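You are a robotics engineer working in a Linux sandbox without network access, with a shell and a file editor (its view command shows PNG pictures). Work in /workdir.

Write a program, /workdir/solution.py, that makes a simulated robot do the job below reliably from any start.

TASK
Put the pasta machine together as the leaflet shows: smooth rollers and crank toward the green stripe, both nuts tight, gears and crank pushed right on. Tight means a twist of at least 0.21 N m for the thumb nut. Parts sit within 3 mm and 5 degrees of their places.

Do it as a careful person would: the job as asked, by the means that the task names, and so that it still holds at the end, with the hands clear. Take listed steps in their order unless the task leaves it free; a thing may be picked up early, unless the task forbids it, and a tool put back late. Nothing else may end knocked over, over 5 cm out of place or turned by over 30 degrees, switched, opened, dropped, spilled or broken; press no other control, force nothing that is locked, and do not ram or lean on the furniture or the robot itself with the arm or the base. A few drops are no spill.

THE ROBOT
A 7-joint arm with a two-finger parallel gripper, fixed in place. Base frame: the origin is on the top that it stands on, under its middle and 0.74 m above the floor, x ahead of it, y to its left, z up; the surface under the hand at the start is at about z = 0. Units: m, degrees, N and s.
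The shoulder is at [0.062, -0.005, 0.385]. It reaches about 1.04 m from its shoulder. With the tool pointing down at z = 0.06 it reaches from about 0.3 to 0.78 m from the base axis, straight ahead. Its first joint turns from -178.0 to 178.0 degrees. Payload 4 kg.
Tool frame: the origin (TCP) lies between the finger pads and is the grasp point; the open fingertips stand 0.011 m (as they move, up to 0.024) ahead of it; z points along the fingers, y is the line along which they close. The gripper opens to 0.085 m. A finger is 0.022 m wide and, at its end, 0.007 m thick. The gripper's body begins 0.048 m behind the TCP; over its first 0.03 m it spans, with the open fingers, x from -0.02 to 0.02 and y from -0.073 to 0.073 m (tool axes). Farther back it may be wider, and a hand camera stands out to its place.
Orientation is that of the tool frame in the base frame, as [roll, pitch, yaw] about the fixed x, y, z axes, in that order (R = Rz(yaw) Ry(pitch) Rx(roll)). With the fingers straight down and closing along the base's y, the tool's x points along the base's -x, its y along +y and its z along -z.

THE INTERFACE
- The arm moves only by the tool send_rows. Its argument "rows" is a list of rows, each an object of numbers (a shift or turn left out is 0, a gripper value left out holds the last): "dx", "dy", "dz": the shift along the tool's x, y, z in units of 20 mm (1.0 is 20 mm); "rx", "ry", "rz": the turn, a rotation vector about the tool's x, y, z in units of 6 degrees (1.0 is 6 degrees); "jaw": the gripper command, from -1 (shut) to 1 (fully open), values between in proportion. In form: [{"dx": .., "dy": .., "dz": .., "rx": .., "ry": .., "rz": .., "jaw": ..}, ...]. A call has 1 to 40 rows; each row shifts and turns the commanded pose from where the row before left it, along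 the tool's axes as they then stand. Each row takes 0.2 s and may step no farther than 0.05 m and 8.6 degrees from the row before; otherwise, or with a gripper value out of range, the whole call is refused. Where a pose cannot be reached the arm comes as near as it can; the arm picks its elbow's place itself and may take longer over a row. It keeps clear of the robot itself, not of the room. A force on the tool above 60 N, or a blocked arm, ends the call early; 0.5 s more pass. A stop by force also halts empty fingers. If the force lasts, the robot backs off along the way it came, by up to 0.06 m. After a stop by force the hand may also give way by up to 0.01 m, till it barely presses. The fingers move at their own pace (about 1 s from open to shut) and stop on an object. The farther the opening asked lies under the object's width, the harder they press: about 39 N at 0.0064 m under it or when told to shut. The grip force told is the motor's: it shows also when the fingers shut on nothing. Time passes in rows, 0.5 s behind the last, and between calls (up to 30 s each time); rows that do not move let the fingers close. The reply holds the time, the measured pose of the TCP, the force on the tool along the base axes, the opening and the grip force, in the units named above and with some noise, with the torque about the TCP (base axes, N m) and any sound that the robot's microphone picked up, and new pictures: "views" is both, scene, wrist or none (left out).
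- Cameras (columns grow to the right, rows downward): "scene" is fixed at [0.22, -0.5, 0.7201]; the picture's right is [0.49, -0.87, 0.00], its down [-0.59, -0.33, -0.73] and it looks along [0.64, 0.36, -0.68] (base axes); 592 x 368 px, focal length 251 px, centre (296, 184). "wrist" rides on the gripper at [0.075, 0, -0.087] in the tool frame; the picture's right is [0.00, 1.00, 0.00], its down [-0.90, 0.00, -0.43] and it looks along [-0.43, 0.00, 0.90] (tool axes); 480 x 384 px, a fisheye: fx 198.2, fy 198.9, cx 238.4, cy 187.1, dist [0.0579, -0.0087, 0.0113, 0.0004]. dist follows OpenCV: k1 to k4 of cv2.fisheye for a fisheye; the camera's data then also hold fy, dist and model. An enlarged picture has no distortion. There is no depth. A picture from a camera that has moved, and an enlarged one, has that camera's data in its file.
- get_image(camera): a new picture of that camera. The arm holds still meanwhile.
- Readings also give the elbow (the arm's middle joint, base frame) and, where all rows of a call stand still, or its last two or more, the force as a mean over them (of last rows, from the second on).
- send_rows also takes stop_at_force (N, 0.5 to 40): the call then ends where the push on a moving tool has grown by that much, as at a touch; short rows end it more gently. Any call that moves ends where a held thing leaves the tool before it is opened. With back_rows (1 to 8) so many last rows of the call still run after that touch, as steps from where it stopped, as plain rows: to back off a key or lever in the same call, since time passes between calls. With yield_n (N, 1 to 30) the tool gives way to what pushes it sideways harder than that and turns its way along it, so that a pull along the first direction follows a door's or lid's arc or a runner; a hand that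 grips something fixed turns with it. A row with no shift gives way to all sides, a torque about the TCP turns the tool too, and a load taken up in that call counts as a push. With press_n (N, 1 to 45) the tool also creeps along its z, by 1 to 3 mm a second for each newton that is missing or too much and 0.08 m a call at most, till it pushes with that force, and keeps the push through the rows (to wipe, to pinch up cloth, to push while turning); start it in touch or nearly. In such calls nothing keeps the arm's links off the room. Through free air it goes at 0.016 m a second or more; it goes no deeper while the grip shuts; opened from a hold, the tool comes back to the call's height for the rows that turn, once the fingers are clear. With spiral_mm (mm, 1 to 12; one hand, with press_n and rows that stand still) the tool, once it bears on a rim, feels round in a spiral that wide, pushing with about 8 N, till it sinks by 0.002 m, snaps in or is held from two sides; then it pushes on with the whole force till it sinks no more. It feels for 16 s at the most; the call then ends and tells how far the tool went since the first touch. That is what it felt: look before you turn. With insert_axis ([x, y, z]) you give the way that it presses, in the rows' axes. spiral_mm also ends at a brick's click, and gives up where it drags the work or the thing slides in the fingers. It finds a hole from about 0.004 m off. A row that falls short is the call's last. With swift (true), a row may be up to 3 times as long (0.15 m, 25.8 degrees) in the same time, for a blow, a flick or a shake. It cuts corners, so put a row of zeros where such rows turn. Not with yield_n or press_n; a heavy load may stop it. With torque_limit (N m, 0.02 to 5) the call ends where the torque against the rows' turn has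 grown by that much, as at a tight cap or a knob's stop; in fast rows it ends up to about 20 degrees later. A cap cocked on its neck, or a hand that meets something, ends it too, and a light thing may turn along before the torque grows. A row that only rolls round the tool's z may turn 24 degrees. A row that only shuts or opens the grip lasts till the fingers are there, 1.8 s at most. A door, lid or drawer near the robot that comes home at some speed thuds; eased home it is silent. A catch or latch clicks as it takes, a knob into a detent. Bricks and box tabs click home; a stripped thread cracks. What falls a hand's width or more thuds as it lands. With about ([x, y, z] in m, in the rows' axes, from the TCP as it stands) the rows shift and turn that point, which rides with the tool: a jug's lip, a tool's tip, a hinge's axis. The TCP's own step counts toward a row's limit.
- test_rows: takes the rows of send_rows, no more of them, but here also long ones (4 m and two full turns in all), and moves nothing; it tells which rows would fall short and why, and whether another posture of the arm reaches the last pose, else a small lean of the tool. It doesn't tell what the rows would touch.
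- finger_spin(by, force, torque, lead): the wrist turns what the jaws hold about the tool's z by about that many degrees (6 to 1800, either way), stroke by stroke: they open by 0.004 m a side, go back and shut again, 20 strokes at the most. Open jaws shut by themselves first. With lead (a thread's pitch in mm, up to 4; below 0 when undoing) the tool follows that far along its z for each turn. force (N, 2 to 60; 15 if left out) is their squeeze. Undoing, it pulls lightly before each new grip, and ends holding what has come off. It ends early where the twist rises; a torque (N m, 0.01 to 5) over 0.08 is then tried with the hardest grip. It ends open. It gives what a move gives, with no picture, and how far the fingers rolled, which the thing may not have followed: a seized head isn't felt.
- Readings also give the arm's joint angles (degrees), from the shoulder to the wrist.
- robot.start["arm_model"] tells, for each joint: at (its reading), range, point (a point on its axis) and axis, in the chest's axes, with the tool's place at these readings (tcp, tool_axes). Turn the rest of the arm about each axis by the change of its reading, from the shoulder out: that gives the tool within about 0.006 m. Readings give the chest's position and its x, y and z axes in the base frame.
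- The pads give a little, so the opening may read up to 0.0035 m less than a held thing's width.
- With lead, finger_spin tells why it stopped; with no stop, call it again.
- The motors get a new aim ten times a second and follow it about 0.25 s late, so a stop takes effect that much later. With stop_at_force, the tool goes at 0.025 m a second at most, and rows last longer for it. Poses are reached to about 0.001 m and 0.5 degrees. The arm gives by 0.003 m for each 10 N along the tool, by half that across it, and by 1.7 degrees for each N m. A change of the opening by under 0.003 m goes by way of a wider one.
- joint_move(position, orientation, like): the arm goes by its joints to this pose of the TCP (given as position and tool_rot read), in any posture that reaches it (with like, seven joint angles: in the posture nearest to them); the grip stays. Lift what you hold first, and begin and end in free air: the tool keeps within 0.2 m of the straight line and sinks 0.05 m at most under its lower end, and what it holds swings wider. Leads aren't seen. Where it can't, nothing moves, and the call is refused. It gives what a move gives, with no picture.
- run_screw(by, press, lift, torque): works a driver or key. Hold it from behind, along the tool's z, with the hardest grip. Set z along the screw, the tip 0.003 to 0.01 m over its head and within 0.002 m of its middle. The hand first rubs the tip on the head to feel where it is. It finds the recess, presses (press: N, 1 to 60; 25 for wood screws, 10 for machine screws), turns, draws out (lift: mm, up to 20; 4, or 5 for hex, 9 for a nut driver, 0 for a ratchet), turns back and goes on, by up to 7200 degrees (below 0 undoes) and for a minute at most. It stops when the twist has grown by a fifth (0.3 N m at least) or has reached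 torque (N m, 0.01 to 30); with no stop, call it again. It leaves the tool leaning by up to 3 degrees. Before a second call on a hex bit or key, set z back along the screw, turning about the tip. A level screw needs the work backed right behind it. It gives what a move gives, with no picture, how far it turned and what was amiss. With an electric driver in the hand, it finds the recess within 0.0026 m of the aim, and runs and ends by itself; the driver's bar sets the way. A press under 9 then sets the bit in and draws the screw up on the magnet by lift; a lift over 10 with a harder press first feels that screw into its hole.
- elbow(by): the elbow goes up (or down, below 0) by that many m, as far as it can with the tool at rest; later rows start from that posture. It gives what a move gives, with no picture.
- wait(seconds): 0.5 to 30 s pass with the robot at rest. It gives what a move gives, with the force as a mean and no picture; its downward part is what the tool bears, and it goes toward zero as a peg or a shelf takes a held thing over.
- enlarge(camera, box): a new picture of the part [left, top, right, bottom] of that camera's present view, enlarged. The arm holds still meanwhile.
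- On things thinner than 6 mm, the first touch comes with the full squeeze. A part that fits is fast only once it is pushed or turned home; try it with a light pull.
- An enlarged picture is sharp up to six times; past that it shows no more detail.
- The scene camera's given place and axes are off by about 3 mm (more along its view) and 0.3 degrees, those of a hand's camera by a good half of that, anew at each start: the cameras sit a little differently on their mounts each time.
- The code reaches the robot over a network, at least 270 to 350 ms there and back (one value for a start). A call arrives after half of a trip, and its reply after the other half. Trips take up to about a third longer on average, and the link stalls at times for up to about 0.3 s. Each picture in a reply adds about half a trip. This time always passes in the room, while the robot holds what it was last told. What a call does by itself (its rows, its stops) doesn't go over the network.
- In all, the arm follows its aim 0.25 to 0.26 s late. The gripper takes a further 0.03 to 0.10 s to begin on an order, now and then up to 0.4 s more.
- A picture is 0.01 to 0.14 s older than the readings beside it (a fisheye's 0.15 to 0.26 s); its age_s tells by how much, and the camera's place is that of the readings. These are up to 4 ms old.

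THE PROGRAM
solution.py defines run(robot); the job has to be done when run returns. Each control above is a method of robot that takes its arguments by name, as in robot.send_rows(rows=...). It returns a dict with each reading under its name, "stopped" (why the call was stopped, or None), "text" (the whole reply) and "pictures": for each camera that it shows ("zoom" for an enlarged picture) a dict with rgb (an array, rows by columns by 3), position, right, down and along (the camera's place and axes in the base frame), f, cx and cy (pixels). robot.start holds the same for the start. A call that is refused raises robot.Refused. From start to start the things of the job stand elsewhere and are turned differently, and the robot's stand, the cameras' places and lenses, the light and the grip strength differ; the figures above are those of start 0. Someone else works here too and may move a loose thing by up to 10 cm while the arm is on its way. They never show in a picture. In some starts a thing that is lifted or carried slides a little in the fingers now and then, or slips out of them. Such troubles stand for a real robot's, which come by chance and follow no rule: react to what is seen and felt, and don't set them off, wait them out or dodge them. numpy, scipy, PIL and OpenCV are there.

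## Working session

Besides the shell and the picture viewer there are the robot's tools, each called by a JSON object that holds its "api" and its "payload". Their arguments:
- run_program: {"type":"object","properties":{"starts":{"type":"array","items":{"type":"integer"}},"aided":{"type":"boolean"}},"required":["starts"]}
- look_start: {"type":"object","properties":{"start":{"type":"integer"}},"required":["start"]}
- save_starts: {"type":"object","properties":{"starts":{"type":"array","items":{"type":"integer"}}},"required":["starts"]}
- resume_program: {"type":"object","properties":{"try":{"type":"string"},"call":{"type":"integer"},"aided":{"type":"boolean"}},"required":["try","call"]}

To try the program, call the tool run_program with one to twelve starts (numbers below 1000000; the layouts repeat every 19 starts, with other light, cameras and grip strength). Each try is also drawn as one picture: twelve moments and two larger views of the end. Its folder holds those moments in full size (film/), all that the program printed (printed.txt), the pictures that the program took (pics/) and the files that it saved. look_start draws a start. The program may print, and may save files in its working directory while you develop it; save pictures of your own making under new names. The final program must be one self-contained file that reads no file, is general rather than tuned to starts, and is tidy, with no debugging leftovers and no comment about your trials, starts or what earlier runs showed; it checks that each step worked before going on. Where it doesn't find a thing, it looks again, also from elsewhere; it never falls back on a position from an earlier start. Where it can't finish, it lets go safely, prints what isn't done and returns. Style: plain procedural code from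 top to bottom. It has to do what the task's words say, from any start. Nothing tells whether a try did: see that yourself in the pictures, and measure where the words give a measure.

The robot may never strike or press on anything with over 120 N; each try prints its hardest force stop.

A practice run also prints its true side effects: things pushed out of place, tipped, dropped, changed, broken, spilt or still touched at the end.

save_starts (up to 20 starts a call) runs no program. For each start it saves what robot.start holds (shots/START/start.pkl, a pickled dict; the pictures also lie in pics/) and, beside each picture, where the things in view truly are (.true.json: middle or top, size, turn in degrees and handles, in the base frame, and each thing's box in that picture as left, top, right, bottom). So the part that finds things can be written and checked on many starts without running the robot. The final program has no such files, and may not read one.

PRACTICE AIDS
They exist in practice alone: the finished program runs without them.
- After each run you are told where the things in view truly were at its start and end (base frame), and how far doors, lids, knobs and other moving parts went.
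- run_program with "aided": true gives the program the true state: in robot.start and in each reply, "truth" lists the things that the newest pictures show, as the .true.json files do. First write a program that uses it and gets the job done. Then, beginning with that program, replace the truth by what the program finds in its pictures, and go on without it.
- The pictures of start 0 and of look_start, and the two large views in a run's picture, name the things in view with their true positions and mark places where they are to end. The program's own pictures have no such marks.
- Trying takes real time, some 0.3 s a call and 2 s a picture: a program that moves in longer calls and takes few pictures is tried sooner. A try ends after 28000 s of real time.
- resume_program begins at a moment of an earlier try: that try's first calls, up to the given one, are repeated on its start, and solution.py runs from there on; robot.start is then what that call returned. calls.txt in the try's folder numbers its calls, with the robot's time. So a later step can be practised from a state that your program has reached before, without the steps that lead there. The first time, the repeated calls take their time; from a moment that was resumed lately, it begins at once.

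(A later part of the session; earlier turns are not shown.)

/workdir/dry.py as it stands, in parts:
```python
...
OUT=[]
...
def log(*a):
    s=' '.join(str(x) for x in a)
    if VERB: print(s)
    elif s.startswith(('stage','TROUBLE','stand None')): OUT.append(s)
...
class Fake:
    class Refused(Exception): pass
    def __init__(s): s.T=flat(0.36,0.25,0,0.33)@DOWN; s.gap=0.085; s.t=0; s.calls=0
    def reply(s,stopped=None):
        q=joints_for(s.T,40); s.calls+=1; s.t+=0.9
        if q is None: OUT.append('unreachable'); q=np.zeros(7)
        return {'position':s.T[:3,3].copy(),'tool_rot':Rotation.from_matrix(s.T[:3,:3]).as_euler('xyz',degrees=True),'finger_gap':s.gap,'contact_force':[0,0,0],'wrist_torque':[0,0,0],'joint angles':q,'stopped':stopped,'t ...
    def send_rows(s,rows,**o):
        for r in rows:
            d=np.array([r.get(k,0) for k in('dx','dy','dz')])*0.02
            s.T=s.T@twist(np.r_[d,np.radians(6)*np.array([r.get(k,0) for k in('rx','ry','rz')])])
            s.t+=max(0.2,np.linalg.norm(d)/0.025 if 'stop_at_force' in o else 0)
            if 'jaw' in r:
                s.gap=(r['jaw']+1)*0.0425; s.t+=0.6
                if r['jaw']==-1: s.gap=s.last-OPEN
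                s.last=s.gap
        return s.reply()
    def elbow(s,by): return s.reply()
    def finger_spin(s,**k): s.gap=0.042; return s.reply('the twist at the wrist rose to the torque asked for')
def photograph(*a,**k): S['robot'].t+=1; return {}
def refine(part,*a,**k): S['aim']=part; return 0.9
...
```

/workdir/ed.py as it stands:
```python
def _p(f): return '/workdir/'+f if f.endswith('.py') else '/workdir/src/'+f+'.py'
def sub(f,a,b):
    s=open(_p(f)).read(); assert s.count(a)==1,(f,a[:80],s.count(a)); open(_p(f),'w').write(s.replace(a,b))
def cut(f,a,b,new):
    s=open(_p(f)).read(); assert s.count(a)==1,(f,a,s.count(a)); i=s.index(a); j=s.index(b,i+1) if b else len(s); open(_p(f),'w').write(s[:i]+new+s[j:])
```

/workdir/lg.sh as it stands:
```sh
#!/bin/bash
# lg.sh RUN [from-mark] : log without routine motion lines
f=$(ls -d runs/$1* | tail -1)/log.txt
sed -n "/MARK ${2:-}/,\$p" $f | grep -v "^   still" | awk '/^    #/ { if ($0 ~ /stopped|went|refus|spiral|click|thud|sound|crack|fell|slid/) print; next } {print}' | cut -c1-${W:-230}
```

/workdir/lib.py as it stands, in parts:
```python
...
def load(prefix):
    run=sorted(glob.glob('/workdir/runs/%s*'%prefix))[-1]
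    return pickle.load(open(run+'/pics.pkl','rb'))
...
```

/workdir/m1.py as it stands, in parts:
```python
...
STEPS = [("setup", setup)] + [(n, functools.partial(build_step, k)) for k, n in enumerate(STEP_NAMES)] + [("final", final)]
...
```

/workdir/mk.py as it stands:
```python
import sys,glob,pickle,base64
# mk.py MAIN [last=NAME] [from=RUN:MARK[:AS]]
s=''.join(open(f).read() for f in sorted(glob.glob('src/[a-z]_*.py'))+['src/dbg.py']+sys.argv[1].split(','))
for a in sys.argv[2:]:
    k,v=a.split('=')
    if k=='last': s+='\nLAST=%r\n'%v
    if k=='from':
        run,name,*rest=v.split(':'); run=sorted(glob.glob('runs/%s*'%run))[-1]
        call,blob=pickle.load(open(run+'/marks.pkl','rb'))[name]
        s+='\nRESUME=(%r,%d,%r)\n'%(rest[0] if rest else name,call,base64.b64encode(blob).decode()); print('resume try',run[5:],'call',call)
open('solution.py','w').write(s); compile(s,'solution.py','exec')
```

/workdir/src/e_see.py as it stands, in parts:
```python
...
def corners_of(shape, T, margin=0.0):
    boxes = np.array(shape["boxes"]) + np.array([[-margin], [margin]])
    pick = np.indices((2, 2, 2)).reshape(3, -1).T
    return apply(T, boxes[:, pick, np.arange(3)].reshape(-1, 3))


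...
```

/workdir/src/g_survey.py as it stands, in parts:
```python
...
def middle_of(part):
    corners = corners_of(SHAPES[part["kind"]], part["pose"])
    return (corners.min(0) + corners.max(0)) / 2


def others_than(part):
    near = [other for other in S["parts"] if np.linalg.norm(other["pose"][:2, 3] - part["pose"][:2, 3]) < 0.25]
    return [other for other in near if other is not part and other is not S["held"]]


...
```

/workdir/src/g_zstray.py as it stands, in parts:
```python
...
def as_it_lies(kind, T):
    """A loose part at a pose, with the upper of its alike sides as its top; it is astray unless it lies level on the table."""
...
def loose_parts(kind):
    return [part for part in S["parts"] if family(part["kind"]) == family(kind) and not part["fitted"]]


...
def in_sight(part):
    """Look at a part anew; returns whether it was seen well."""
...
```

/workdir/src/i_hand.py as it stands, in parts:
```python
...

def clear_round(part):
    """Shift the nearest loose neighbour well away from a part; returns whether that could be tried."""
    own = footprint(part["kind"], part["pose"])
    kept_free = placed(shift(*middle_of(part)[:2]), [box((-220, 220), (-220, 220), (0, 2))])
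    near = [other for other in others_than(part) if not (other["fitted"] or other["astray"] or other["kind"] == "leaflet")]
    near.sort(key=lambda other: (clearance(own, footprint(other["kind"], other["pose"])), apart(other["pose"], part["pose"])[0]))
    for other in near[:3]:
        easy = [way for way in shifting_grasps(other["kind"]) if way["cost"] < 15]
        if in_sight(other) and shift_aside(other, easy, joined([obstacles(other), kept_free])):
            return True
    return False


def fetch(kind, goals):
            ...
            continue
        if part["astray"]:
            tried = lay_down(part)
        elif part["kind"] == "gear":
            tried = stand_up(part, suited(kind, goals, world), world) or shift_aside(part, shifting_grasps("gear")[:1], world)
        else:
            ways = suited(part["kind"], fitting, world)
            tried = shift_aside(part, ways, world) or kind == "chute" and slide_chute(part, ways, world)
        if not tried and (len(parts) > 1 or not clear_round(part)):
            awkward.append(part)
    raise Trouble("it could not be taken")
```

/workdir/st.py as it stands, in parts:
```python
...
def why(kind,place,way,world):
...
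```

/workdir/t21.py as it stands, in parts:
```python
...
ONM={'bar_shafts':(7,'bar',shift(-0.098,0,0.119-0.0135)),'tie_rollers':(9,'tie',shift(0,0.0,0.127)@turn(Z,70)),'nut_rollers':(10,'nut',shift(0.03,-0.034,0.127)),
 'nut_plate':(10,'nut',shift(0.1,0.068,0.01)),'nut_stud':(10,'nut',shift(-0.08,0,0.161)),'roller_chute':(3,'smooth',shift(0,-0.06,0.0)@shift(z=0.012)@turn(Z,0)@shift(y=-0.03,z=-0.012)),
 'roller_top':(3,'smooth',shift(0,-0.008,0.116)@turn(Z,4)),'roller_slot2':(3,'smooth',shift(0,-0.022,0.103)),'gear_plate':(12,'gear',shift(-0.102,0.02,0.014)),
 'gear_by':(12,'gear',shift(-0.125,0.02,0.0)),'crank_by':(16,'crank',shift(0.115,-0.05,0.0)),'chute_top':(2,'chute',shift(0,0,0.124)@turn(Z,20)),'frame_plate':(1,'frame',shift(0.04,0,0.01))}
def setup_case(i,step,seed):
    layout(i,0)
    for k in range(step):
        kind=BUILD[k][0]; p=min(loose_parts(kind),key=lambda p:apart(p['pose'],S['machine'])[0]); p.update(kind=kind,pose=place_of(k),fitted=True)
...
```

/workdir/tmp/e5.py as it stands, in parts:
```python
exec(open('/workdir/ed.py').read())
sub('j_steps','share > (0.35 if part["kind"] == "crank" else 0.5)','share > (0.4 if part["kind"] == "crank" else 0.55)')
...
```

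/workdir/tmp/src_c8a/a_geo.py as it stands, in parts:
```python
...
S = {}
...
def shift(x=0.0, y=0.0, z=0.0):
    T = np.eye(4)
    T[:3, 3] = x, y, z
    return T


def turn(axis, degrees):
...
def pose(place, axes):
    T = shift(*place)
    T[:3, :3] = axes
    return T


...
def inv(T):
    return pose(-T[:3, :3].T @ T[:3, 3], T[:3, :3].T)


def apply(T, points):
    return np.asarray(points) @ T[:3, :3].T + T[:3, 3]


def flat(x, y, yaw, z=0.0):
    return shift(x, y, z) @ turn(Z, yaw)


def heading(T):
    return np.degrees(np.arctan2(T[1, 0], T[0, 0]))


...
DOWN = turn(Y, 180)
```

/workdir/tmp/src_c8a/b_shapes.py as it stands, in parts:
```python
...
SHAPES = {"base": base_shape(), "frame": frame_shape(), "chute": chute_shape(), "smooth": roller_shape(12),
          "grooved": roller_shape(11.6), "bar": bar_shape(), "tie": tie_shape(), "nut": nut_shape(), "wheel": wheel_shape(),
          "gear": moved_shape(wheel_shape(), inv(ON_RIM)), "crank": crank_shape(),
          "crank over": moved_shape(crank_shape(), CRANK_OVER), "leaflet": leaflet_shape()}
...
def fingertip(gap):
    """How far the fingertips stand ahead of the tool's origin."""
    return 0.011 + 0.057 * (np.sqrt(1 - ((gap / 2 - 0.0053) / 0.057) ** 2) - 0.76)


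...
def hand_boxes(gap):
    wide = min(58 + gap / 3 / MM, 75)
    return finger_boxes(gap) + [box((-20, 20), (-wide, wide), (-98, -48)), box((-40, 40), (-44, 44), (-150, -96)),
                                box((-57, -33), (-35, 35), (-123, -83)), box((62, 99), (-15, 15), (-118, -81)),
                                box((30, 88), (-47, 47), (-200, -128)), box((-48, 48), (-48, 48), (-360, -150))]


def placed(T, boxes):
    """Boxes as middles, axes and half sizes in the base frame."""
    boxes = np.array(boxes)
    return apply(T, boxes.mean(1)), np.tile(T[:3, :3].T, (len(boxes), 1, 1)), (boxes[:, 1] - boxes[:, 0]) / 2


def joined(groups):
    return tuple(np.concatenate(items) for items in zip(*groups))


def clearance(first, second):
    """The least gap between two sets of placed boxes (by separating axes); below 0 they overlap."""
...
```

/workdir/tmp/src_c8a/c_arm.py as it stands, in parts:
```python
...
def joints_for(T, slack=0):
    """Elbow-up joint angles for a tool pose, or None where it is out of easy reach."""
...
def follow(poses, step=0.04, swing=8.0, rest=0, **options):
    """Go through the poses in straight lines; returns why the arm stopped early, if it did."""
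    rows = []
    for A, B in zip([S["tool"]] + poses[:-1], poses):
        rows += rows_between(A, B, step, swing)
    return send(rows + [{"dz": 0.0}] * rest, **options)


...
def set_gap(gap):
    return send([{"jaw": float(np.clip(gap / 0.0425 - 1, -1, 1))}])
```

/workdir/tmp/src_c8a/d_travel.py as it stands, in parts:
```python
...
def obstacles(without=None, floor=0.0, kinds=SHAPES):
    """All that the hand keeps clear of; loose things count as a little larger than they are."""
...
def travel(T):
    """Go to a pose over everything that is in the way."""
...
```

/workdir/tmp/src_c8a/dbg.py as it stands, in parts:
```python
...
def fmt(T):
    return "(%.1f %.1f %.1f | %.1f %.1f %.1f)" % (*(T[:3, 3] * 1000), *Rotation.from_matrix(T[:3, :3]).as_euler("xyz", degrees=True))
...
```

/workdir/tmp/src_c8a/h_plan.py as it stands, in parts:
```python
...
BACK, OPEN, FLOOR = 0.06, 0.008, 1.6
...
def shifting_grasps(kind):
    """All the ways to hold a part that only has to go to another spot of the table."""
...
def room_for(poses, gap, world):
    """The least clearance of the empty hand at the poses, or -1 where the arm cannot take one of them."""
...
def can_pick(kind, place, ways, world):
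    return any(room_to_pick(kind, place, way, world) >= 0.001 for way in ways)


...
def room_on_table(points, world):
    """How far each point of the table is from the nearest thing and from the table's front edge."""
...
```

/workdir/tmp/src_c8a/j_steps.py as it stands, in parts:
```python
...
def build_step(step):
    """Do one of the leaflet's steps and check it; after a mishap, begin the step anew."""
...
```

```bash
cd /workdir && (timeout 570 python3 tmp/tmove.py 0 frame1,frame2,roller1,roller2,roller4,bar2,tie,nut2,gear4,crank 2 > tmp/o0.txt 2>&1 & timeout 570 python3 tmp/tmove.py 1 frame1,frame2,roller1,roller2,roller4,bar2,tie,nut2,gear4,crank 2 > tmp/o1.txt 2>&1; wait; cat tmp/o0.txt tmp/o1.txt | cut -c1-200)
```

```text
frame1 24 tried 0 bad
frame2 24 tried 0 bad
roller1 22 tried 0 bad
  roller2 42 0 (-376.5 -62.1 0.0 | 0.0 0.0 2.3) r 0.85 it could not be taken
roller2 22 tried 1 bad
  roller4 30 1 (322.6 -155.6 0.0 | 0.0 0.0 -152.0) r 0.85 it could not be taken
roller4 22 tried 1 bad
  bar2 34 0 (366.8 115.1 0.0 | 0.0 0.0 48.2) r 0.16 it could not be taken
bar2 20 tried 1 bad
  tie 36 1 (94.2 107.9 0.0 | 0.0 0.0 164.6) r 0.53 it could not be taken
  tie 48 0 (-74.9 105.2 0.0 | 0.0 0.0 0.0) r 0.40 it could not be taken
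tie 22 tried 2 bad
  nut2 48 0 (137.9 -6.7 0.0 | 0.0 0.0 0.0) r 0.64 it could not be taken
nut2 22 tried 1 bad
gear4 20 tried 0 bad
  crank 48 0 (304.3 228.4 0.0 | 0.0 0.0 -91.0) r 0.76 it could not be taken
crank 20 tried 1 bad
frame1 24 tried 0 bad
frame2 24 tried 0 bad
roller1 24 tried 0 bad
  roller2 25 1 (-383.1 -153.6 0.0 | 0.0 0.0 -36.6) r 0.90 it could not be taken
  roller2 35 1 (-365.0 -183.3 0.0 | 0.0 0.0 -20.1) r 0.90 it could not be taken
roller2 24 tried 2 bad
Traceback (most recent call last):
  File "/workdir/tmp/tmove.py", line 22, in <module>
    try: build_step(k)
         ~~~~~~~~~~^^^
  File "/workdir/src/j_steps.py", line 279, in build_step
    part = found or set_part(*BUILD[step])
                    ~~~~~~~~^^^^^^^^^^^^^^
  File "/workdir/src/j_steps.py", line 172, in set_part
    return set_roller(kind, y)
  File "/workdir/src/j_steps.py", line 129, in set_roller
    goal = fetch(kind, goals)
  File "/workdir/src/i_hand.py", line 203, in fetch
    if part.get("tries", 0) > 1 or not in_sight(part):
                                       ~~~~~~~~^^^^^^
  File "/workdir/src/g_zstray.py", line 260, in in_sight
    before, view = part["pose"], look_again(part)
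                                 ~~~~~~~~~~^^^^^^
  File "<string>", line 46, in look_again
  File "/workdir/src/g_survey.py", line 220, in look_at_table
    travel(T)
    ~~~~~~^^^
  File "/workdir/src/d_travel.py", line 140, in travel
    tidy_arm()
    ~~~~~~~~^^
  File "/workdir/src/d_travel.py", line 131, in tidy_arm
    unflip_wrist()
    ~~~~~~~~~~~~^^
  File "/workdir/src/d_travel.py", line 124, in unflip_wrist
    swing_to(straight, np.array([azimuth, 10, 0, 100, 140 * j5, -14, 90 * j7]))
    ~~~~~~~~^^^^^^^^^^^^^^^^^^^^^^^^^^^^^^^^^^^^^^^^^^^^^^^^^^^^^^^^^^^^^^^^^^^
  File "/workdir/src/d_travel.py", line 108, in swing_to
    note(S["robot"].joint_move(position=T[:3, 3].tolist(), orientation=angles.tolist(), like=like.tolist()))
         ^^^^^^^^^^^^^^^^^^^^^
AttributeError: 'Fake' object has no attribute 'joint_move'
```

```bash
cd /workdir && cat t21.py | cut -c1-220; sed -n '/^def finger_boxes/,/^def [a-gi-z]/p' src/b_shapes.py | head -40; grep -n "^def heading" -A3 src/a_geo.py; grep -n "^def clearance" -A3 src/*.py | cut -c1-160
```

```text
# dry test of recovering parts that lie anyhow:  t21.py CASES SEEDS
import sys,warnings; warnings.simplefilter("ignore")
ARGS=sys.argv[1:]; sys.argv=['x']
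exec(open('st.py').read())
_forget=forget; LASTF=[]
def forget(part): LASTF.append(part); return _forget(part)
def find_again(kind,spots):
    p=LASTF.pop(); p['fresh']=True; p['tries']=0; S['parts'].append(p); OUT.append('search')
_set_down=set_down
def set_down(goal):
    part=S['held']; _set_down(goal); k=family(part['kind']); T=part['pose']
    if part['astray']:
        side=max(SIDES[k]+[OVER@s for s in SIDES[k]],key=lambda s:s[2,:3]@T[2,:3]+0.1*abs(s[2,2])); T=levelled(k,T,side)
        if k not in('smooth','grooved','nut','gear'): part.update(as_it_lies(k,shift(z=-corners_of(SHAPES[k],T)[:,2].min())@T))
def draw_out(): follow([shift(z=0.03)@S['tool']]); return True
def rest(kind,side):
    T=side; c=corners_of(SHAPES[kind],T); m=(c.min(0)+c.max(0))/2
    return shift(-m[0],-m[1],-c[:,2].min())@T
CASES={'frame_flat':(0,'frame',shift(z=-0.003)@turn(Y,2.8)@rest('frame',ON_X)),'frame_end':(0,'frame',rest('frame',ON_Y)),'frame_over':(0,'frame',rest('frame',OVER)),
 'bar_over':(7,'bar',rest('bar',OVER)),'bar_side':(7,'bar',rest('bar',ON_X)),'tie_side':(9,'tie',rest('tie',ON_Y)),'nut_rim':(10,'nut',rest('nut',ON_X)),
 'crank_hub':(16,'crank',rest('crank',ON_X)),'crank_over':(16,'crank',rest('crank',OVER)),'gear_tilt':(12,'gear',shift(z=0.004)@turn(X,25)),
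 'chute_slope':(2,'chute',shift(z=0.04)@turn(X,130)@shift(z=-0.02))}
ONM={'bar_shafts':(7,'bar',shift(-0.098,0,0.119-0.0135)),'tie_rollers':(9,'tie',shift(0,0.0,0.127)@turn(Z,70)),'nut_rollers':(10,'nut',shift(0.03,-0.034,0.127)),
 'nut_plate':(10,'nut',shift(0.1,0.068,0.01)),'nut_stud':(10,'nut',shift(-0.08,0,0.161)),'roller_chute':(3,'smooth',shift(0,-0.06,0.0)@shift(z=0.012)@turn(Z,0)@shift(y=-0.03,z=-0.012)),
 'roller_top':(3,'smooth',shift(0,-0.008,0.116)@turn(Z,4)),'roller_slot2':(3,'smooth',shift(0,-0.022,0.103)),'gear_plate':(12,'gear',shift(-0.102,0.02,0.014)),
 'gear_by':(12,'gear',shift(-0.125,0.02,0.0)),'crank_by':(16,'crank',shift(0.115,-0.05,0.0)),'chute_top':(2,'chute',shift(0,0,0.124)@turn(Z,20)),'frame_plate':(1,'frame',shift(0.04,0,0.01))}
def setup_case(i,step,seed):
    layout(i,0)
    for k in range(step):
        kind=BUILD[k][0]; p=min(loose_parts(kind),key=lambda p:apart(p['pose'],S['machine'])[0]); p.update(kind=kind,pose=place_of(k),fitted=True)
names=list(CASES)+list(ONM) if ARGS[0]=='all' else ARGS[0].split(',')
for name in names:
  res=[]
  for seed in eval(ARGS[1]):
    step,kind,T=(CASES|ONM)[name]; rng=np.random.default_rng(seed); i=seed%19
    setup_case(i,step,seed); _forget(loose_parts(kind)[0])
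    if name in CASES:
        w=obstacles(); w=tuple(a[1:] for a in w)
        for n in range(99999):
            k=0.3+n/3000; U=S['machine']@flat(rng.uniform(-k,k),rng.uniform(-0.2,0.1),rng.uniform(0,360))@T
            if clearance(placed(U,SHAPES[kind]['boxes']),w)>0.004 and 0.25<np.linalg.norm(U[:2,3]-SHOULDER[:2])<0.7: break
    else: U=S['machine']@T
    part=dict(as_it_lies(kind,U),fresh=True); S['parts'].append(part)
    for o in loose_parts(kind):
        if o is not part: o.update(fitted=True,kind=o['kind'])
    OUT.clear(); t=time.time()
    try: build_step(step); ok='ok'
    except (Trouble,RuntimeError) as e:
        ok='FAIL '+str(e)[:30]
        if '-t' in ARGS: import traceback; traceback.print_exc(); print('\n'.join(OUT))
    lays=[o.split()[2]+('-' if o.endswith('None') else '') if o.startswith('stage lay') else 's' if o=='search' else o.split()[1]+('-' if o.endswith('None') else '*') for o in OUT if o!='unreachable']
    res.append('%d:%s[%s]%.0fs'%(i,ok,','.join(lays)[:60],time.time()-t))
  print(name,' '.join(res),flush=True)
def finger_boxes(gap):
    tip, half = fingertip(gap) / MM, gap / 2 / MM
    boxes = []
    for side in (-1, 1):
        boxes += [box((-11, 11), (side * half, side * (half + 7)), (tip - 38, tip)),
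                  box((-8, 8), (side * half, side * (half + 14)), (tip - 40, tip - 6)),
                  box((-15, 15), (side * half, side * (half + 31)), (tip - 62, tip - 38)),
                  box((-20, 20), (side * min(half, 15), side * min(half + 42, 75)), (-52, tip - 60))]
    return boxes


def hand_boxes(gap):
    wide = min(58 + gap / 3 / MM, 75)
    return finger_boxes(gap) + [box((-20, 20), (-wide, wide), (-98, -48)), box((-40, 40), (-44, 44), (-150, -96)),
                                box((-57, -33), (-35, 35), (-123, -83)), box((62, 99), (-15, 15), (-118, -81)),
                                box((30, 88), (-47, 47), (-200, -128)), box((-48, 48), (-48, 48), (-360, -150))]


def placed(T, boxes):
73:def heading(T):
74-    return np.degrees(np.arctan2(T[1, 0], T[0, 0]))
75-
76-
src/b_shapes.py:221:def clearance(first, second):
src/b_shapes.py-222-    """The least gap between two sets of placed boxes (by separating axes); below 0 they overlap."""
src/b_shapes.py-223-    reach = np.linalg.norm(first[2], axis=1)[:, None] + np.linalg.norm(second[2], axis=1)
src/b_shapes.py-224-    i, j = np.nonzero(np.linalg.norm(first[0][:, None] - second[0], axis=2) < reach + 0.04)
```

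```bash
cd /workdir && python3 - <<'E'
exec(open('/workdir/ed.py').read())
sub('i_hand','''def clear_round(part):
''','''def behind(part, way, world):
    """Poses in which the shut fingers stand just clear of a part, low down, ready to push it one way; the least slanting first."""
    body = placed(part["pose"], SHAPES[part["kind"]]["boxes"])
    low = max(corners_of(SHAPES[part["kind"]], part["pose"])[:, 2].min(), 0) + 0.002
    for tilt, yaw, higher in itertools.product((0, 20, -20, 35, -35, 50, -50), range(0, 360, 30), (0, 0.004)):
        tip = shift(*middle_of(part)[:2], low + higher + 0.011 * abs(np.sin(np.radians(tilt))))
        T = tip @ turn(Z, np.degrees(np.arctan2(way[1], way[0])) + yaw) @ DOWN @ turn(Y, tilt) @ shift(z=-fingertip(0))
        backed = (shift(*-way * far) @ T for far in np.arange(0.015, 0.14, 0.004))
        if joints_for(T, 10) is not None:
            T = next((T for T in backed if clearance(placed(T, hand_boxes(0)), body) > 0.004), T)
            if room_for([T @ shift(z=-back) for back in (0, 0.02, BACK)], 0, joined([world, body])) > 0.002:
                yield T


def nudge(part, world):
    """Push a part that cannot be gripped where it lies to where it can, with the shut fingers; returns whether that could be tried."""
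    kind, place = part["kind"], part["pose"]
    easy = [way for way in shifting_grasps(kind) if way["cost"] < 50]
    for angle in sorted(range(0, 360, 15), key=lambda angle: abs((angle + 45) % 90 - 45)):
        way = apply(turn(Z, heading(place) + angle), X)
        for far in np.arange(0.01, 0.17, 0.01):
            moved = shift(*way * far) @ place
            if clearance(placed(shift(z=0.005) @ moved, SHAPES[kind]["boxes"]), world) < 0.001:
                break
            if room_on_table(corners_of(SHAPES[kind], moved), ([], [], [])).min() < 0.02:
                break
            if far < 0.025 or not can_pick(kind, flat(*moved[:2, 3] - way[:2] * 0.01, heading(place)), easy, world):
                continue
            for start in behind(part, way, world):
                path = [shift(*way * k) @ start for k in np.linspace(0, far + 0.005, 6)]
                if room_for(path + [path[-1] @ shift(z=-0.04)], 0, world) > 0.002:
                    log("stage nudge%d" % (far * 1000), angle, fmt(inv(S["machine"]) @ start @ DOWN))
                    set_gap(0)
                    travel(start @ shift(z=-BACK))
                    if not follow([start], step=0.005, stop_at_force=5):
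                        follow(path[-1:], step=0.004, stop_at_force=8)
                        part["pose"] = shift(*(S["tool"] - start)[:2, 3]) @ place
                    follow([shift(*-way * 0.004) @ S["tool"], shift(*-way * 0.004) @ S["tool"] @ shift(z=-0.04)], step=0.012)
                    find_again(kind, [forget(part)])
                    return True
            break
    return False


def clear_round(part):
''')
sub('i_hand','''        if not tried and (len(parts) > 1 or not clear_round(part)):
''','''        if not tried and (len(parts) > 1 or not (kind != "chute" and nudge(part, world) or clear_round(part))):
''')
sub('dry.py','''    def elbow(s,by): return s.reply()
''','''    def elbow(s,by): return s.reply()
    def joint_move(s,position,orientation,like): s.T=pose(position,Rotation.from_euler('xyz',orientation,degrees=True).as_matrix()); OUT.append('JOINTMOVE'); return s.reply()
''')
sub('dry.py','s.gap=s.last-OPEN','s.gap=max(s.last-OPEN,0)')
E
python3 mk.py m1.py; cat > tmp/tbad.py <<'E'
import sys,warnings; warnings.simplefilter("ignore")
ARGS=sys.argv[1:]; sys.argv=['x']
exec(open('st.py').read())
_forget=forget; LASTF=[]
def forget(part): LASTF.append(part); return _forget(part)
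def find_again(kind,spots):
    p=LASTF.pop(); p['fresh']=True; p['tries']=0; S['parts'].append(p); OUT.append('search')
names=[n for n,f in STEPS]
for f in sorted(glob.glob('tmp/bad_%s*.pkl'%(ARGS[0] if ARGS else ''))):
    if 'chute' in f: continue
    step=f.split('_')[1]
    S.clear(); S.update(pickle.load(open(f,'rb'))); S['robot']=Fake(); S['robot'].T=S['tool']; S['robot'].gap=S['gap']; S['robot'].last=0.03; OUT.clear(); t=time.time()
    try: build_step(names.index(step)-1); ok='ok'
    except (Trouble,RuntimeError) as e: ok='FAIL '+str(e)
    print(f,ok,'%.0fs'%(time.time()-t),[o[:70] for o in OUT],flush=True)
E
python3 tmp/tbad.py 2>&1 | cut -c1-300
```

```text
tmp/bad_bar2_34_0.pkl ok 1s ['stage bar None', 'stage nudge130 270 (291.7 166.1 32.3 | 0.0 -35.0 18.2)', 'search']
tmp/bad_crank_48_0.pkl FAIL it could not be taken 2s ['stage crank None']
tmp/bad_nut2_48_0.pkl ok 3s ['stage nut None', 'stage nudge30 90 (144.9 -33.6 28.3 | -0.0 35.0 60.0)', 'search', "stage nut ('(4.1 3.0 27.9 | 0.0 -20.0 -144.0)', '(20.0 -160.0 0.0 | 0."]
tmp/bad_roller2_25_1.pkl ok 3s ['stage smooth None', 'stage nudge120 120 (-379.6 -205.1 26.1 | -0.0 50.0 53.4)', 'search']
tmp/bad_roller2_35_1.pkl ok 3s ['stage smooth None', 'stage nudge60 105 (-360.2 -234.7 26.1 | -0.0 50.0 54.9)', 'search']
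tmp/bad_roller2_42_0.pkl ok 3s ['stage smooth None', 'stage nudge30 180 (-243.1 -44.6 28.3 | 0.0 35.0 62.3)', 'search']
tmp/bad_roller4_30_1.pkl ok 3s ['stage grooved None', 'stage nudge30 0 (426.6 -89.6 26.5 | 0.0 50.0 178.0)', 'search']
tmp/bad_tie_36_1.pkl ok 1s ['stage tie None', 'stage nudge69 0 (207.3 85.4 28.7 | 0.0 20.0 74.6)', 'search', "stage tie ('(25.0 0.0 26.2 | 0.0 -0.0 0.0)', '(39.3 140.0 0.0 | 0.0 0."]
tmp/bad_tie_48_0.pkl ok 2s ['stage tie None', 'stage nudge140 180 (40.2 112.2 32.3 | 0.0 -35.0 -150.0)', 'search', "stage tie ('(-20.3 -0.0 28.4 | 0.0 -20.0 180.0)', '(-200.0 20.0 0.0 | "]
```

```bash
cd /workdir && (timeout 570 python3 t21.py frame_over,nut_plate,gear_plate,gear_by,crank_by,nut_rollers,frame_plate "(0,1,3,9,10)" > tmp/o0.txt 2>&1 & timeout 570 python3 t21.py chute_slope,roller_chute,bar_shafts,frame_flat,bar_side,nut_rim "(0,1,3,9,10)" > tmp/o1.txt 2>&1; wait; cat tmp/o0.txt tmp/o1.txt | cut -c1-420)
```

```text
Traceback (most recent call last):
  File "/workdir/t21.py", line 47, in <module>
    try: build_step(step); ok='ok'
         ~~~~~~~~~~^^^^^^
  File "/workdir/src/j_steps.py", line 279, in build_step
    part = found or set_part(*BUILD[step])
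                    ~~~~~~~~^^^^^^^^^^^^^^
  File "/workdir/src/j_steps.py", line 177, in set_part
    return set_crank() if kind == "crank" else set_on_studs(kind, x, z)
                                               ~~~~~~~~~~~~^^^^^^^^^^^^
  File "/workdir/src/j_steps.py", line 113, in set_on_studs
    goal = fetch(kind, [goal_at(x, 0, z, turned, (0, 0, over)) for turned in BOTH_WAYS])
  File "/workdir/src/i_hand.py", line 265, in fetch
    if not tried and (len(parts) > 1 or not (kind != "chute" and nudge(part, world) or clear_round(part))):
                                                                 ~~~~~^^^^^^^^^^^^^
  File "/workdir/src/i_hand.py", line 212, in nudge
    set_gap(0)
    ~~~~~~~^^^
  File "/workdir/src/c_arm.py", line 85, in set_gap
    return send([{"jaw": float(np.clip(gap / 0.0425 - 1, -1, 1))}])
  File "/workdir/src/c_arm.py", line 61, in send
    reply = note(S["robot"].send_rows(rows=rows[i:i + 40], **options))
                 ~~~~~~~~~~~~~~~~~~~~^^^^^^^^^^^^^^^^^^^^^^^^^^^^^^^^
  File "<string>", line 28, in send_rows
AttributeError: 'Fake' object has no attribute 'last'
chute_slope 0:FAIL it could not be taken[chute-,bar*,s,chute-,gear*,s,chute-,smooth*,s,chute-,nut*,s,]18s 1:FAIL it could not be taken[chute-,bar*,s,chute-,nut*,s,chute-,smooth*,s,chute-,tie*,s,c]16s 3:FAIL it could not be taken[chute-,tie*,s,chute-,grooved*,s,chute-,crank*,s,chute-,groov]18s 9:FAIL it could not be taken[chute-,nut*,s,chute-,bar*,s,chute-,tie*,s,chute-]12s 10:FAIL it could not be taken[chute-,bar*,s,
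roller_chute 0:ok[smooth*]2s 1:FAIL it could not be taken[smooth-,tie-,smooth-,tie-,gear*,smooth-,tie-,gear*,smooth-,t]11s 3:FAIL it could not be taken[smooth-,tie-,smooth-,tie-,nut*,smooth-,tie-,gear*,smooth-,ti]15s 9:FAIL it could not be taken[smooth-,tie-,smooth-,tie-,nut*,smooth-,tie-,gear*,smooth-,ti]18s 10:FAIL it could not be taken[smooth-,tie-,smooth-,tie-,gear*,smooth-,tie-,gear*,smooth-,t]17s
bar_shafts 0:ok[bar-,None-,None,s,bar]35s 1:ok[bar-,None-,None,s,bar]35s 3:FAIL it could not be taken[bar-,None-,None-,nut*,s,bar-,None-,None-,nut*,s,bar-,None-,N]132s 9:FAIL it could not be taken[tie*,bar-,None-,None-,nut*,s,bar-,None-,None-,gear*,s,bar-,N]134s 10:ok[bar-,None-,None,s,bar]35s
frame_flat 0:ok[frame]9s 1:ok[frame]8s 3:FAIL no clear way for the hand[frame]9s 9:ok[frame]8s 10:ok[frame]8s
```

```bash
cd /workdir && python3 - <<'E'
exec(open('/workdir/ed.py').read())
sub('dry.py','s.gap=0.085; s.t=0','s.gap=s.last=0.085; s.t=0')
sub('i_hand','''    easy = [way for way in shifting_grasps(kind) if way["cost"] < 50]
''','''    easy = [way for way in shifting_grasps(kind) if way["cost"] < 50]
    least = min(clearance(placed(shift(z=0.005) @ place, SHAPES[kind]["boxes"]), world) - 0.002, 0.001)
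''')
sub('i_hand','''SHAPES[kind]["boxes"]), world) < 0.001:
                break''','''SHAPES[kind]["boxes"]), world) < least:
                break''')
E
python3 mk.py m1.py
(timeout 570 python3 t21.py frame_over,nut_plate,gear_plate,gear_by,crank_by,nut_rollers,frame_plate "(0,1,3,9,10)" > tmp/o0.txt 2>&1 & timeout 570 python3 t21.py roller_chute,bar_side,nut_rim,roller_top,tie_rollers,chute_top,crank_hub "(0,1,3,9,10)" > tmp/o1.txt 2>&1; wait; cat tmp/o0.txt tmp/o1.txt | sed 's/it could not be taken/ntk/g' | cut -c1-420)
```

```text
roller_chute 0:ok[smooth*]2s 1:FAIL ntk[smooth-,tie-,smooth-,tie-,gear*,smooth-,tie-,gear*,smooth-,t]73s 3:FAIL ntk[smooth-,tie-,smooth-,tie-,nut*,smooth-,tie-,gear*,smooth-,ti]124s 9:FAIL ntk[smooth-,tie-,smooth-,tie-,nut*,smooth-,tie-,gear*,smooth-,ti]35s 10:FAIL ntk[smooth-,tie-,smooth-,tie-,gear*,smooth-,tie-,gear*,smooth-,t]41s
bar_side 0:ok[bar-,None,s,bar]33s 1:ok[bar-,None,s,bar]34s 3:ok[bar-,None,s,bar]34s 9:ok[tie*,bar]11s 10:ok[bar]9s
nut_rim 0:ok[nut]6s 1:ok[nut-,nudge30*,s,nut-,nudge30*,s,nut,s]19s 3:ok[nut]7s 9:ok[nut]9s 10:ok[nut]10s
roller_top 0:ok[]0s 1:ok[tie*]2s 3:ok[tie*]1s 9:ok[tie*]2s 10:ok[tie*]1s
tie_rollers 0:ok[]0s 1:ok[]0s 3:ok[]0s 9:ok[]0s 10:ok[]0s
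chute_top 0:ok[]0s 1:ok[]0s 3:ok[]0s 9:ok[]0s 10:ok[]1s
crank_hub 0:ok[crank]6s 1:ok[crank-,crank]11s 3:ok[]1s 9:ok[crank-,crank]11s 10:ok[crank]5s
```

```bash
cd /workdir && cat > tmp/trc.py <<'E'
import sys; sys.argv=['x','roller_chute','()']
exec(open('t21.py').read())
for seed in (1,3,9,10):
    setup_case(seed,3,seed); _forget(loose_parts('smooth')[0]); M=S['machine']
    part=dict(as_it_lies('smooth',M@ONM['roller_chute'][2]),fresh=True); S['parts'].append(part); world=obstacles(part)
    print(seed,[(p['kind'],fmt(inv(M)@p['pose']).split(' 0.0 |')[0]) for p in others_than(part) if not p['fitted']], 'clear %.1f'%(1000*clearance(placed(shift(z=0.005)@part['pose'],SHAPES['smooth']['boxes']),world)))
    print(Counter(why('smooth',part['pose'],x,world) for x in shifting_grasps('smooth')).most_common(4))
    for ang in (0,180,270):
        way=apply(turn(Z,heading(part['pose'])+ang),X); print(ang,len(list(behind(part,way,world))),[int(can_pick('smooth',shift(*way*f)@part['pose'],shifting_grasps('smooth'),world)) for f in np.arange(0.02,0.17,0.02)])
E
python3 tmp/trc.py 2>&1 | cut -c1-330
```

```text
roller_chute 
1 [('gear', '(-85.6 -215.0'), ('smooth', '(-233.3 -136.5'), ('gear', '(-16.3 -207.9'), ('gear', '(158.4 -119.5'), ('gear', '(48.8 -175.4'), ('tie', '(26.2 -107.5')] clear -7.0
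[('h0-w7@[0 0 5]', 62), ('h4-w7@[0 0 5]', 59), ('j7', 32), ('j5', 24)]
0 24 [0, 0, 0, 0, 0, 0, 0, 0]
180 0 [0, 0, 0, 0, 1, 1, 1, 1]
270 0 [1, 0, 1, 1, 0, 1, 1, 1]
3 [('bar', '(34.8 147.2'), ('gear', '(-117.2 -144.8'), ('gear', '(-8.3 -183.0'), ('gear', '(-23.9 -226.8'), ('gear', '(146.5 -212.0'), ('tie', '(39.0 -108.8'), ('nut', '(-142.7 -92.5'), ('nut', '(-202.9 -81.4')] clear -5.4
[('h4-w7@[0 0 5]', 58), ('h0-w7@[0 0 5]', 58), ('ik', 32), ('j7', 18)]
0 0 [0, 0, 0, 0, 0, 0, 1, 1]
180 0 [0, 0, 0, 0, 0, 0, 0, 0]
270 0 [1, 0, 0, 1, 1, 1, 1, 1]
9 [('gear', '(-113.0 -167.0'), ('gear', '(45.0 -186.0'), ('gear', '(-40.0 -194.0'), ('gear', '(96.0 -204.0'), ('tie', '(-36.0 -113.0'), ('nut', '(-166.0 -21.0'), ('nut', '(141.0 -47.2')] clear -1.2
[('h0-w7@[0 0 5]', 68), ('h4-w7@[0 0 5]', 64), ('ik', 32), ('j4', 18)]
0 4 [0, 0, 0, 0, 1, 1, 1, 1]
180 29 [0, 0, 0, 0, 0, 1, 1, 1]
270 0 [1, 0, 1, 1, 1, 1, 1, 1]
10 [('gear', '(-77.1 -158.4'), ('gear', '(-29.7 -188.8'), ('gear', '(27.6 -185.3'), ('gear', '(79.2 -207.2'), ('tie', '(-25.5 -111.0'), ('nut', '(-181.7 -76.4'), ('nut', '(170.9 -83.8')] clear -3.7
[('h0-w7@[0 0 5]', 54), ('h4-w7@[0 0 5]', 44), ('ik', 42), ('j5', 22)]
0 10 [0, 0, 0, 0, 1, 1, 1, 1]
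180 9 [0, 0, 0, 0, 0, 1, 1, 1]
270 0 [1, 0, 1, 1, 1, 1, 1, 1]
```

```bash
cd /workdir && (timeout 500 python3 t21.py nut_plate,gear_plate,nut_rollers "(0,1,3,9)" > tmp/o0.txt 2>&1 & timeout 500 python3 t21.py gear_by,crank_by,frame_plate "(0,1,3,9)" > tmp/o1.txt 2>&1; wait; cat tmp/o0.txt tmp/o1.txt | sed 's/it could not be taken/ntk/g' | cut -c1-420)
cat > x9.py <<'E'


def nudges():
    for kind in ("smooth", "nut", "tie", "bar", "gear"):
        part = max(loose_parts(kind), key=lambda p: np.linalg.norm(p["pose"][:2, 3]))
        before = part["pose"]
        in_sight(part)
        print(kind, nudge(part, obstacles(part)), fmt(inv(before) @ part["pose"]), fmt(inv(before) @ S["parts"][-1]["pose"]), S["parts"][-1]["kind"])
STEPS = [STEPS[0], ("nudges", nudges)]
E
python3 mk.py m1.py,x9.py
```

```text
nut_plate 0:ok[nut-,nudge50*,s,nut]7s 1:ok[nut]4s 3:ok[nut-,nudge50*,s,nut]7s 9:ok[nut-,nudge160*,s,nut]10s
gear_plate 0:ok[wheel]6s 1:ok[wheel-,gear-,nudge90*,s,wheel]13s 3:FAIL ntk[wheel-,gear-]15s 9:FAIL ntk[wheel-,gear-]16s
nut_rollers 0:ok[]0s 1:ok[]0s 3:ok[]0s 9:ok[]0s
gear_by 0:ok[]1s 1:ok[]1s 3:ok[None-,gear*]3s 9:ok[None-,gear*]2s
crank_by 0:ok[crank*]1s 1:ok[]0s 3:ok[crank*]1s 9:ok[crank*]1s
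frame_plate 0:ok[]0s 1:ok[]0s 3:ok[]0s 9:ok[]0s
```

{"api": "run_program", "payload": {"starts": [50], "aided": true}}

```text
start 50: the program ran to its end; ended at 435 s after 189 calls; force stops 0; side effects: none; picture: runs/028_start50/film.png
truly, at the start (base frame, m): side frame middle [0.41, 0.009, 0.062], turned 58.0 degrees; bearing bar middle [0.344, -0.001, 0.011], turned 46.0 degrees; side frame middle [0.579, 0.295, 0.062], turned 44.0 degrees; bearing bar middle [0.646, 0.304, 0.011], turned 52.0 degrees; pasta chute middle [0.233, -0.056, 0.031], turned -27.0 degrees; smooth roller middle [0.464, -0.274, 0.012], turned -47.0 degrees; roller gear middle [0.597, -0.136, 0.007], turned 41.0 degrees; smooth roller middle [0.389, -0.2, 0.012], turned -35.0 degrees; roller gear middle [0.645, -0.077, 0.007], turned 155.0 degrees; grooved roller middle [0.848, 0.133, 0.012], turned -43.0 degrees; roller gear middle [0.656, -0.016, 0.007], turned 99.0 degrees; grooved roller middle [0.837, 0.203, 0.012], turned -40.0 degrees; roller gear middle [0.748, -0.032, 0.007], turned 91.0 degrees; tie bar middle [0.625, 0.033, 0.005], turned 46.0 degrees; roller crank middle [0.678, 0.416, 0.01], turned 62.0 degrees; thumb nut middle [0.539, -0.109, 0.007], turned 20.0 degrees
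truly, at the end (base frame, m): side frame middle [0.41, 0.009, 0.062], turned 58.0 degrees; bearing bar middle [0.344, -0.001, 0.011], turned 46.0 degrees; side frame middle [0.579, 0.295, 0.062], turned 44.0 degrees; bearing bar middle [0.645, 0.298, 0.011], turned 61.0 degrees; pasta chute middle [0.233, -0.056, 0.031], turned -27.0 degrees; smooth roller middle [0.444, -0.292, 0.012], turned -46.0 degrees; roller gear middle [0.597, -0.136, 0.007], turned 41.0 degrees; smooth roller middle [0.389, -0.2, 0.012], turned -35.0 degrees; roller gear middle [0.645, -0.077, 0.007], turned 155.0 degrees; grooved roller middle [0.848, 0.133, 0.012], turned -43.0 degrees; roller gear middle [0.656, -0.016, 0.007], turned 99.0 degrees; grooved roller middle [0.837, 0.203, 0.012], turned -40.0 degrees; roller gear middle [0.748, -0.032, 0.007], turned 91.0 degrees; tie bar middle [0.646, 0.054, 0.005], turned 46.0 degrees; roller crank middle [0.678, 0.416, 0.01], turned 62.0 degrees; thumb nut middle [0.539, -0.109, 0.007], turned 20.0 degrees
smooth True (35.3 -1.2 0.0 | 0.0 0.0 -0.2) (-153.8 -244.1 0.0 | 0.0 0.0 -165.3) frame
nut True (35.7 0.6 0.0 | 0.0 0.0 0.0) (29.7 0.6 0.0 | 0.0 0.0 138.7) nut
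tie True (34.9 0.8 0.0 | 0.0 0.0 -0.1) (29.7 -0.1 0.0 | 0.0 0.0 -0.1) tie
bar True (-11.0 -43.7 0.0 | 0.0 0.0 0.0) (-5.1 -3.4 0.0 | 0.0 0.0 8.9) bar
gear False (0.3 -0.3 0.0 | 0.0 0.0 0.0) (160.6 305.7 0.0 | 0.0 0.0 16.2) bar
```

```bash
cd /workdir && W=130 ./lg.sh 028 nudges | head -24; W=130 ./lg.sh 027_start43 roller1 | sed -n '1,/MARK roller3/p' | grep -v "^  close\|^  held\|^  in\|^  seat" | head -48; sed -n 14,37p src/g_zstray.py;  sed -n '/^def find_fallen/,/^def as_it/p' src/g_zstray.py
```

```text
== MARK nudges call 45 real 82
stage nudge30 0 (-188.7 -212.2 26.4 | 0.0 -0.0 178.0)
    found smooth (-342.1 -206.6 -1.7 | 1.5 -0.0 178.8) share 0.70 merit 0.79
    found smooth (-342.2 -212.7 0.1 | -32.7 0.0 -1.2) share 0.69 merit 0.78
    found smooth (-342.3 -217.9 12.9 | 103.0 -0.1 178.8) share 0.69 merit 0.78
    found smooth (-342.1 -207.2 -1.6 | -5.5 -0.2 -1.2) share 0.69 merit 0.81
    found smooth (-342.3 -206.1 -0.9 | -2.6 0.1 -1.2) share 0.62 merit 0.71
    found smooth (-342.2 -201.0 -0.0 | -22.5 -0.1 178.8) share 0.62 merit 0.74
    found smooth (-342.5 -215.4 17.9 | -124.9 0.1 -1.2) share 0.62 merit 0.66
    found smooth (-340.6 -214.6 19.3 | -51.4 -17.3 -0.8) share 0.33 merit 0.41
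stage nudge30 0 (167.5 -70.8 26.4 | 0.0 -0.0 0.0)
    found nut (228.1 -69.3 -0.7 | 2.7 0.8 2.0) share 0.93 merit 0.90
    found nut (229.2 -69.6 -1.0 | 1.3 -3.9 -0.0) share 0.94 merit 0.91
    found nut (229.7 -71.1 -0.7 | 5.8 5.9 -173.3) share 0.92 merit 0.89
    found nut (228.0 -69.8 13.6 | 179.2 -15.6 -7.2) share 0.91 merit 0.79
    found nut (228.0 -70.1 -0.4 | 1.4 -0.4 138.7) share 0.75 merit 0.92
    found nut (228.3 -69.9 13.6 | -178.4 -0.7 92.9) share 0.74 merit 0.85
    found nut (227.9 -69.9 -0.4 | -1.1 1.0 -60.6) share 0.75 merit 0.90
    found nut (228.3 -69.9 13.5 | 179.3 1.6 64.6) share 0.74 merit 0.89
  FOUND nut False (228.1 -70.0 0.0 | 0.0 0.0 138.7)
stage nudge30 0 (-95.1 -105.9 26.4 | 0.0 -0.0 1.0)
    found tie (45.7 -103.3 9.4 | -178.2 0.0 1.0) share 0.97 merit 0.85
    found tie (45.7 -103.3 9.5 | -179.3 -0.0 1.0) share 0.97 merit 0.86
    found tie (45.7 -103.4 9.4 | 177.9 -0.0 -179.0) share 0.98 merit 0.85
== MARK roller1 call 107 real 323
plan smooth (-245.7 -132.8 0.0 | 0.0 0.0 5.5) ('(-0.0 0.0 30.3 | 0.0 -0.0 0.0)', '(-0.0 -47.0 103.0 | 0.0 0.0 180.0)')
    #116 t239 (-205.7 -131.4 185.2 | -0.1 0.2 33.9) F [-0.4 -0.1  0.6] M [ 0.01 -0.03 -0.02] g0.0/26 q -13 35 8 103 -6 42 -77 hear
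MISHAP Dropped('it slipped from the fingers') smooth
    found smooth (-220.6 -136.8 -0.6 | 5.7 -0.3 21.2) share 0.81 merit 0.80
    found smooth (-220.1 -137.9 -0.7 | 0.1 0.3 -158.8) share 0.80 merit 0.79
    found smooth (-220.1 -138.1 -0.7 | -1.3 -0.3 21.2) share 0.80 merit 0.81
    found smooth (-216.0 -148.6 7.8 | -72.6 -0.3 21.2) share 0.80 merit 0.77
    found smooth (-224.9 -126.9 11.2 | -89.6 0.1 -158.9) share 0.69 merit 0.68
    found smooth (-218.4 -143.8 0.9 | -30.9 -0.1 21.1) share 0.69 merit 0.67
    found smooth (-224.8 -127.2 14.0 | -103.4 0.1 -158.9) share 0.70 merit 0.66
    found smooth (-255.1 -147.4 20.0 | -23.8 -19.3 -157.2) share 0.34 merit 0.30
  FOUND smooth False (-220.6 -138.1 0.0 | 0.0 0.0 -158.9)
plan smooth (-219.9 -137.5 0.0 | 0.0 0.0 -158.7) ('(0.0 -0.0 30.3 | 0.0 -0.0 180.0)', '(-0.0 -47.0 103.0 | 0.0 0.0 0.0)')
  check smooth (-0.6 -0.7 -1.6 | 0.0 0.0 0.0) 0.84 machine (-0.7 -0.6 0.0 | 0.0 0.0 0.1) 0.78 1
== MARK roller2 call 163 real 486
plan smooth (-311.1 -197.3 0.0 | 0.0 0.0 2.6) ('(-0.0 0.0 32.3 | 0.0 -0.0 0.0)', '(0.0 -31.8 111.1 | 55.0 0.0 180.0)')
    #173 t373 (-244.4 -115.6 115.0 | 12.0 9.2 50.7) F [ 1.3  0.7 -0.7] M [-0.07  0.17  0.  ] g0.3/29 q -1 46 18 104 0 40 -70 stopp
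MISHAP Dropped('it slipped from the fingers') smooth
    found smooth (-171.0 -229.7 11.5 | -92.2 -0.4 40.1) share 0.80 merit 0.59
    found smooth (-186.5 -211.4 12.5 | 96.6 -0.4 40.1) share 0.80 merit 0.60
    found smooth (-171.9 -228.7 16.5 | 117.0 0.4 -139.9) share 0.80 merit 0.59
    found smooth (-185.8 -205.1 28.2 | -116.2 -15.1 -146.8) share 0.58 merit 0.30
    found smooth (-179.0 -221.4 -0.6 | 3.4 0.2 -140.0) share 0.74 merit 0.58
    found smooth (-180.8 -219.2 -0.4 | 10.1 -0.2 40.0) share 0.74 merit 0.56
    found smooth (-173.0 -228.5 4.8 | 56.4 0.2 -140.0) share 0.74 merit 0.54
    found smooth (-183.3 -216.2 21.1 | -28.0 -15.9 -140.6) share 0.32 merit 0.38
  FOUND smooth False (-179.5 -220.9 0.0 | 0.0 0.0 -140.0)
   moved gear [(np.float64(0.8211185336112976), '(572.3 -67.2 0.0 | 0.0 0.0 45.2)')]
plan smooth (-178.7 -220.3 0.0 | 0.0 0.0 -139.8) ('(-0.0 0.0 32.3 | 0.0 -0.0 0.0)', '(0.0 -31.8 111.1 | 55.0 0.0 180.0)')
  check smooth (0.1 -1.7 -0.6 | 0.0 0.0 0.0) 0.93 machine (0.1 -0.1 0.0 | 0.0 0.0 0.3) 0.85 1
== MARK roller3 call 217 real 675
         "bar": [UPRIGHT, OVER, ON_X, ON_Y], "tie": [UPRIGHT, ON_Y, ON_X], "nut": [UPRIGHT, ON_X], "gear": [UPRIGHT, ON_X],
         "crank": [UPRIGHT, OVER, ON_X, OVER @ ON_X, ON_Y, OVER @ ON_Y]}


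def views_round(spot, half):
    """Pictures of the space round a spot from above and from the sides that the hand can get to."""
    out = spot[:2] - SHOULDER[:2]
    aims = [np.r_[SHOULDER[:2] + unit(out) * far, spot[2]] for far in (np.linalg.norm(out), np.clip(np.linalg.norm(out), 0.38, 0.7))]
    above = next((T for aim in aims for far in (0.3, 0.36, 0.42) if (T := look_from(aim, far, 0.25)) is not None), None)
    block = corners_of({"boxes": [np.outer([-half, half], [1, 1, 0.4])]}, shift(*spot))
    views = []
    for move in [] if above is None else ((0, 0), (0, -0.17), (0.15, 0), (0, 0.17), (-0.1, 0)):
        for share in (1, 0.6):
            T = lifted(shift(*above[:2, :2] @ move * share) @ above, 0.001)
            if joints_for(T) is not None and clearance(moving_boxes(T, 0.085), obstacles()) > 0.022:
                travel(T)
                if not views:
                    set_gap(0.085)
                views.append(photograph(block))
                break
    return views


def signs_of(kind, view):
def find_fallen(kind, views, spot):
    """Search the views for a part near a spot; returns its likeliest pose and the share of its edges that they show."""
    space = carve(kind, views, np.r_[spot[:2] - 0.2, -0.006], (134, 134, 74))
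    length = np.eye(3)[np.ptp(probes(kind)[0], axis=0).argmax()]
    starts = []
    for side in SIDES[kind]:
        for T in guesses_by_colour(kind, space, side):
            starts += [T, levelled(kind, T, side)] + [levelled(kind, T, side, length)] * int(abs(length @ side[2, :3]) < 0.5)
    for stride, blur, count, kept in ((0.012, 3, 40, 6), (0.008, 2, 100, 4)):
        rated = []
        for T in distinct(kind, starts):
            matches = edges_to_match(SHAPES[kind], T, views, others_than({"pose": T}), blur, 70)

            def rate(poses):
                return contrast(matches, poses) + 0.15 * merit(kind, space, poses)

            best = climb(kind, np.tile(T, (count, 1, 1)), rate, stride, 40)[:1]
            rated.append((rate(best)[0], best[0]))
        starts = [T for score, T in sorted(rated, key=lambda item: -item[0])[:kept]]
    places = [place_of(step) @ OTHER_WAY_UP.get(name, UPRIGHT) for step, (name, *_) in enumerate(BUILD) if family(name) == kind]
    starts += [T for T in places if merit(kind, space, T[None])[0] > 0]
    fits = [fit_close(kind, T, views, np.eye(6), others_than({"pose": T}), 0.004) for T in starts]
    merits = merit(kind, space, np.array([T for T, share in fits]))
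    for (T, share), m in zip(fits, merits): log("    found", kind, fmt(inv(S["machine"]) @ T), "share %.2f merit %.2f" % (share, m))
    T, share = fits[np.argmax([share * max(0.2 + m, 0) ** 0.4 for (T, share), m in zip(fits, merits)])]
    return T, share * (merit(kind, space, T[None])[0] > 0.03)


def as_it_lies(kind, T):
```

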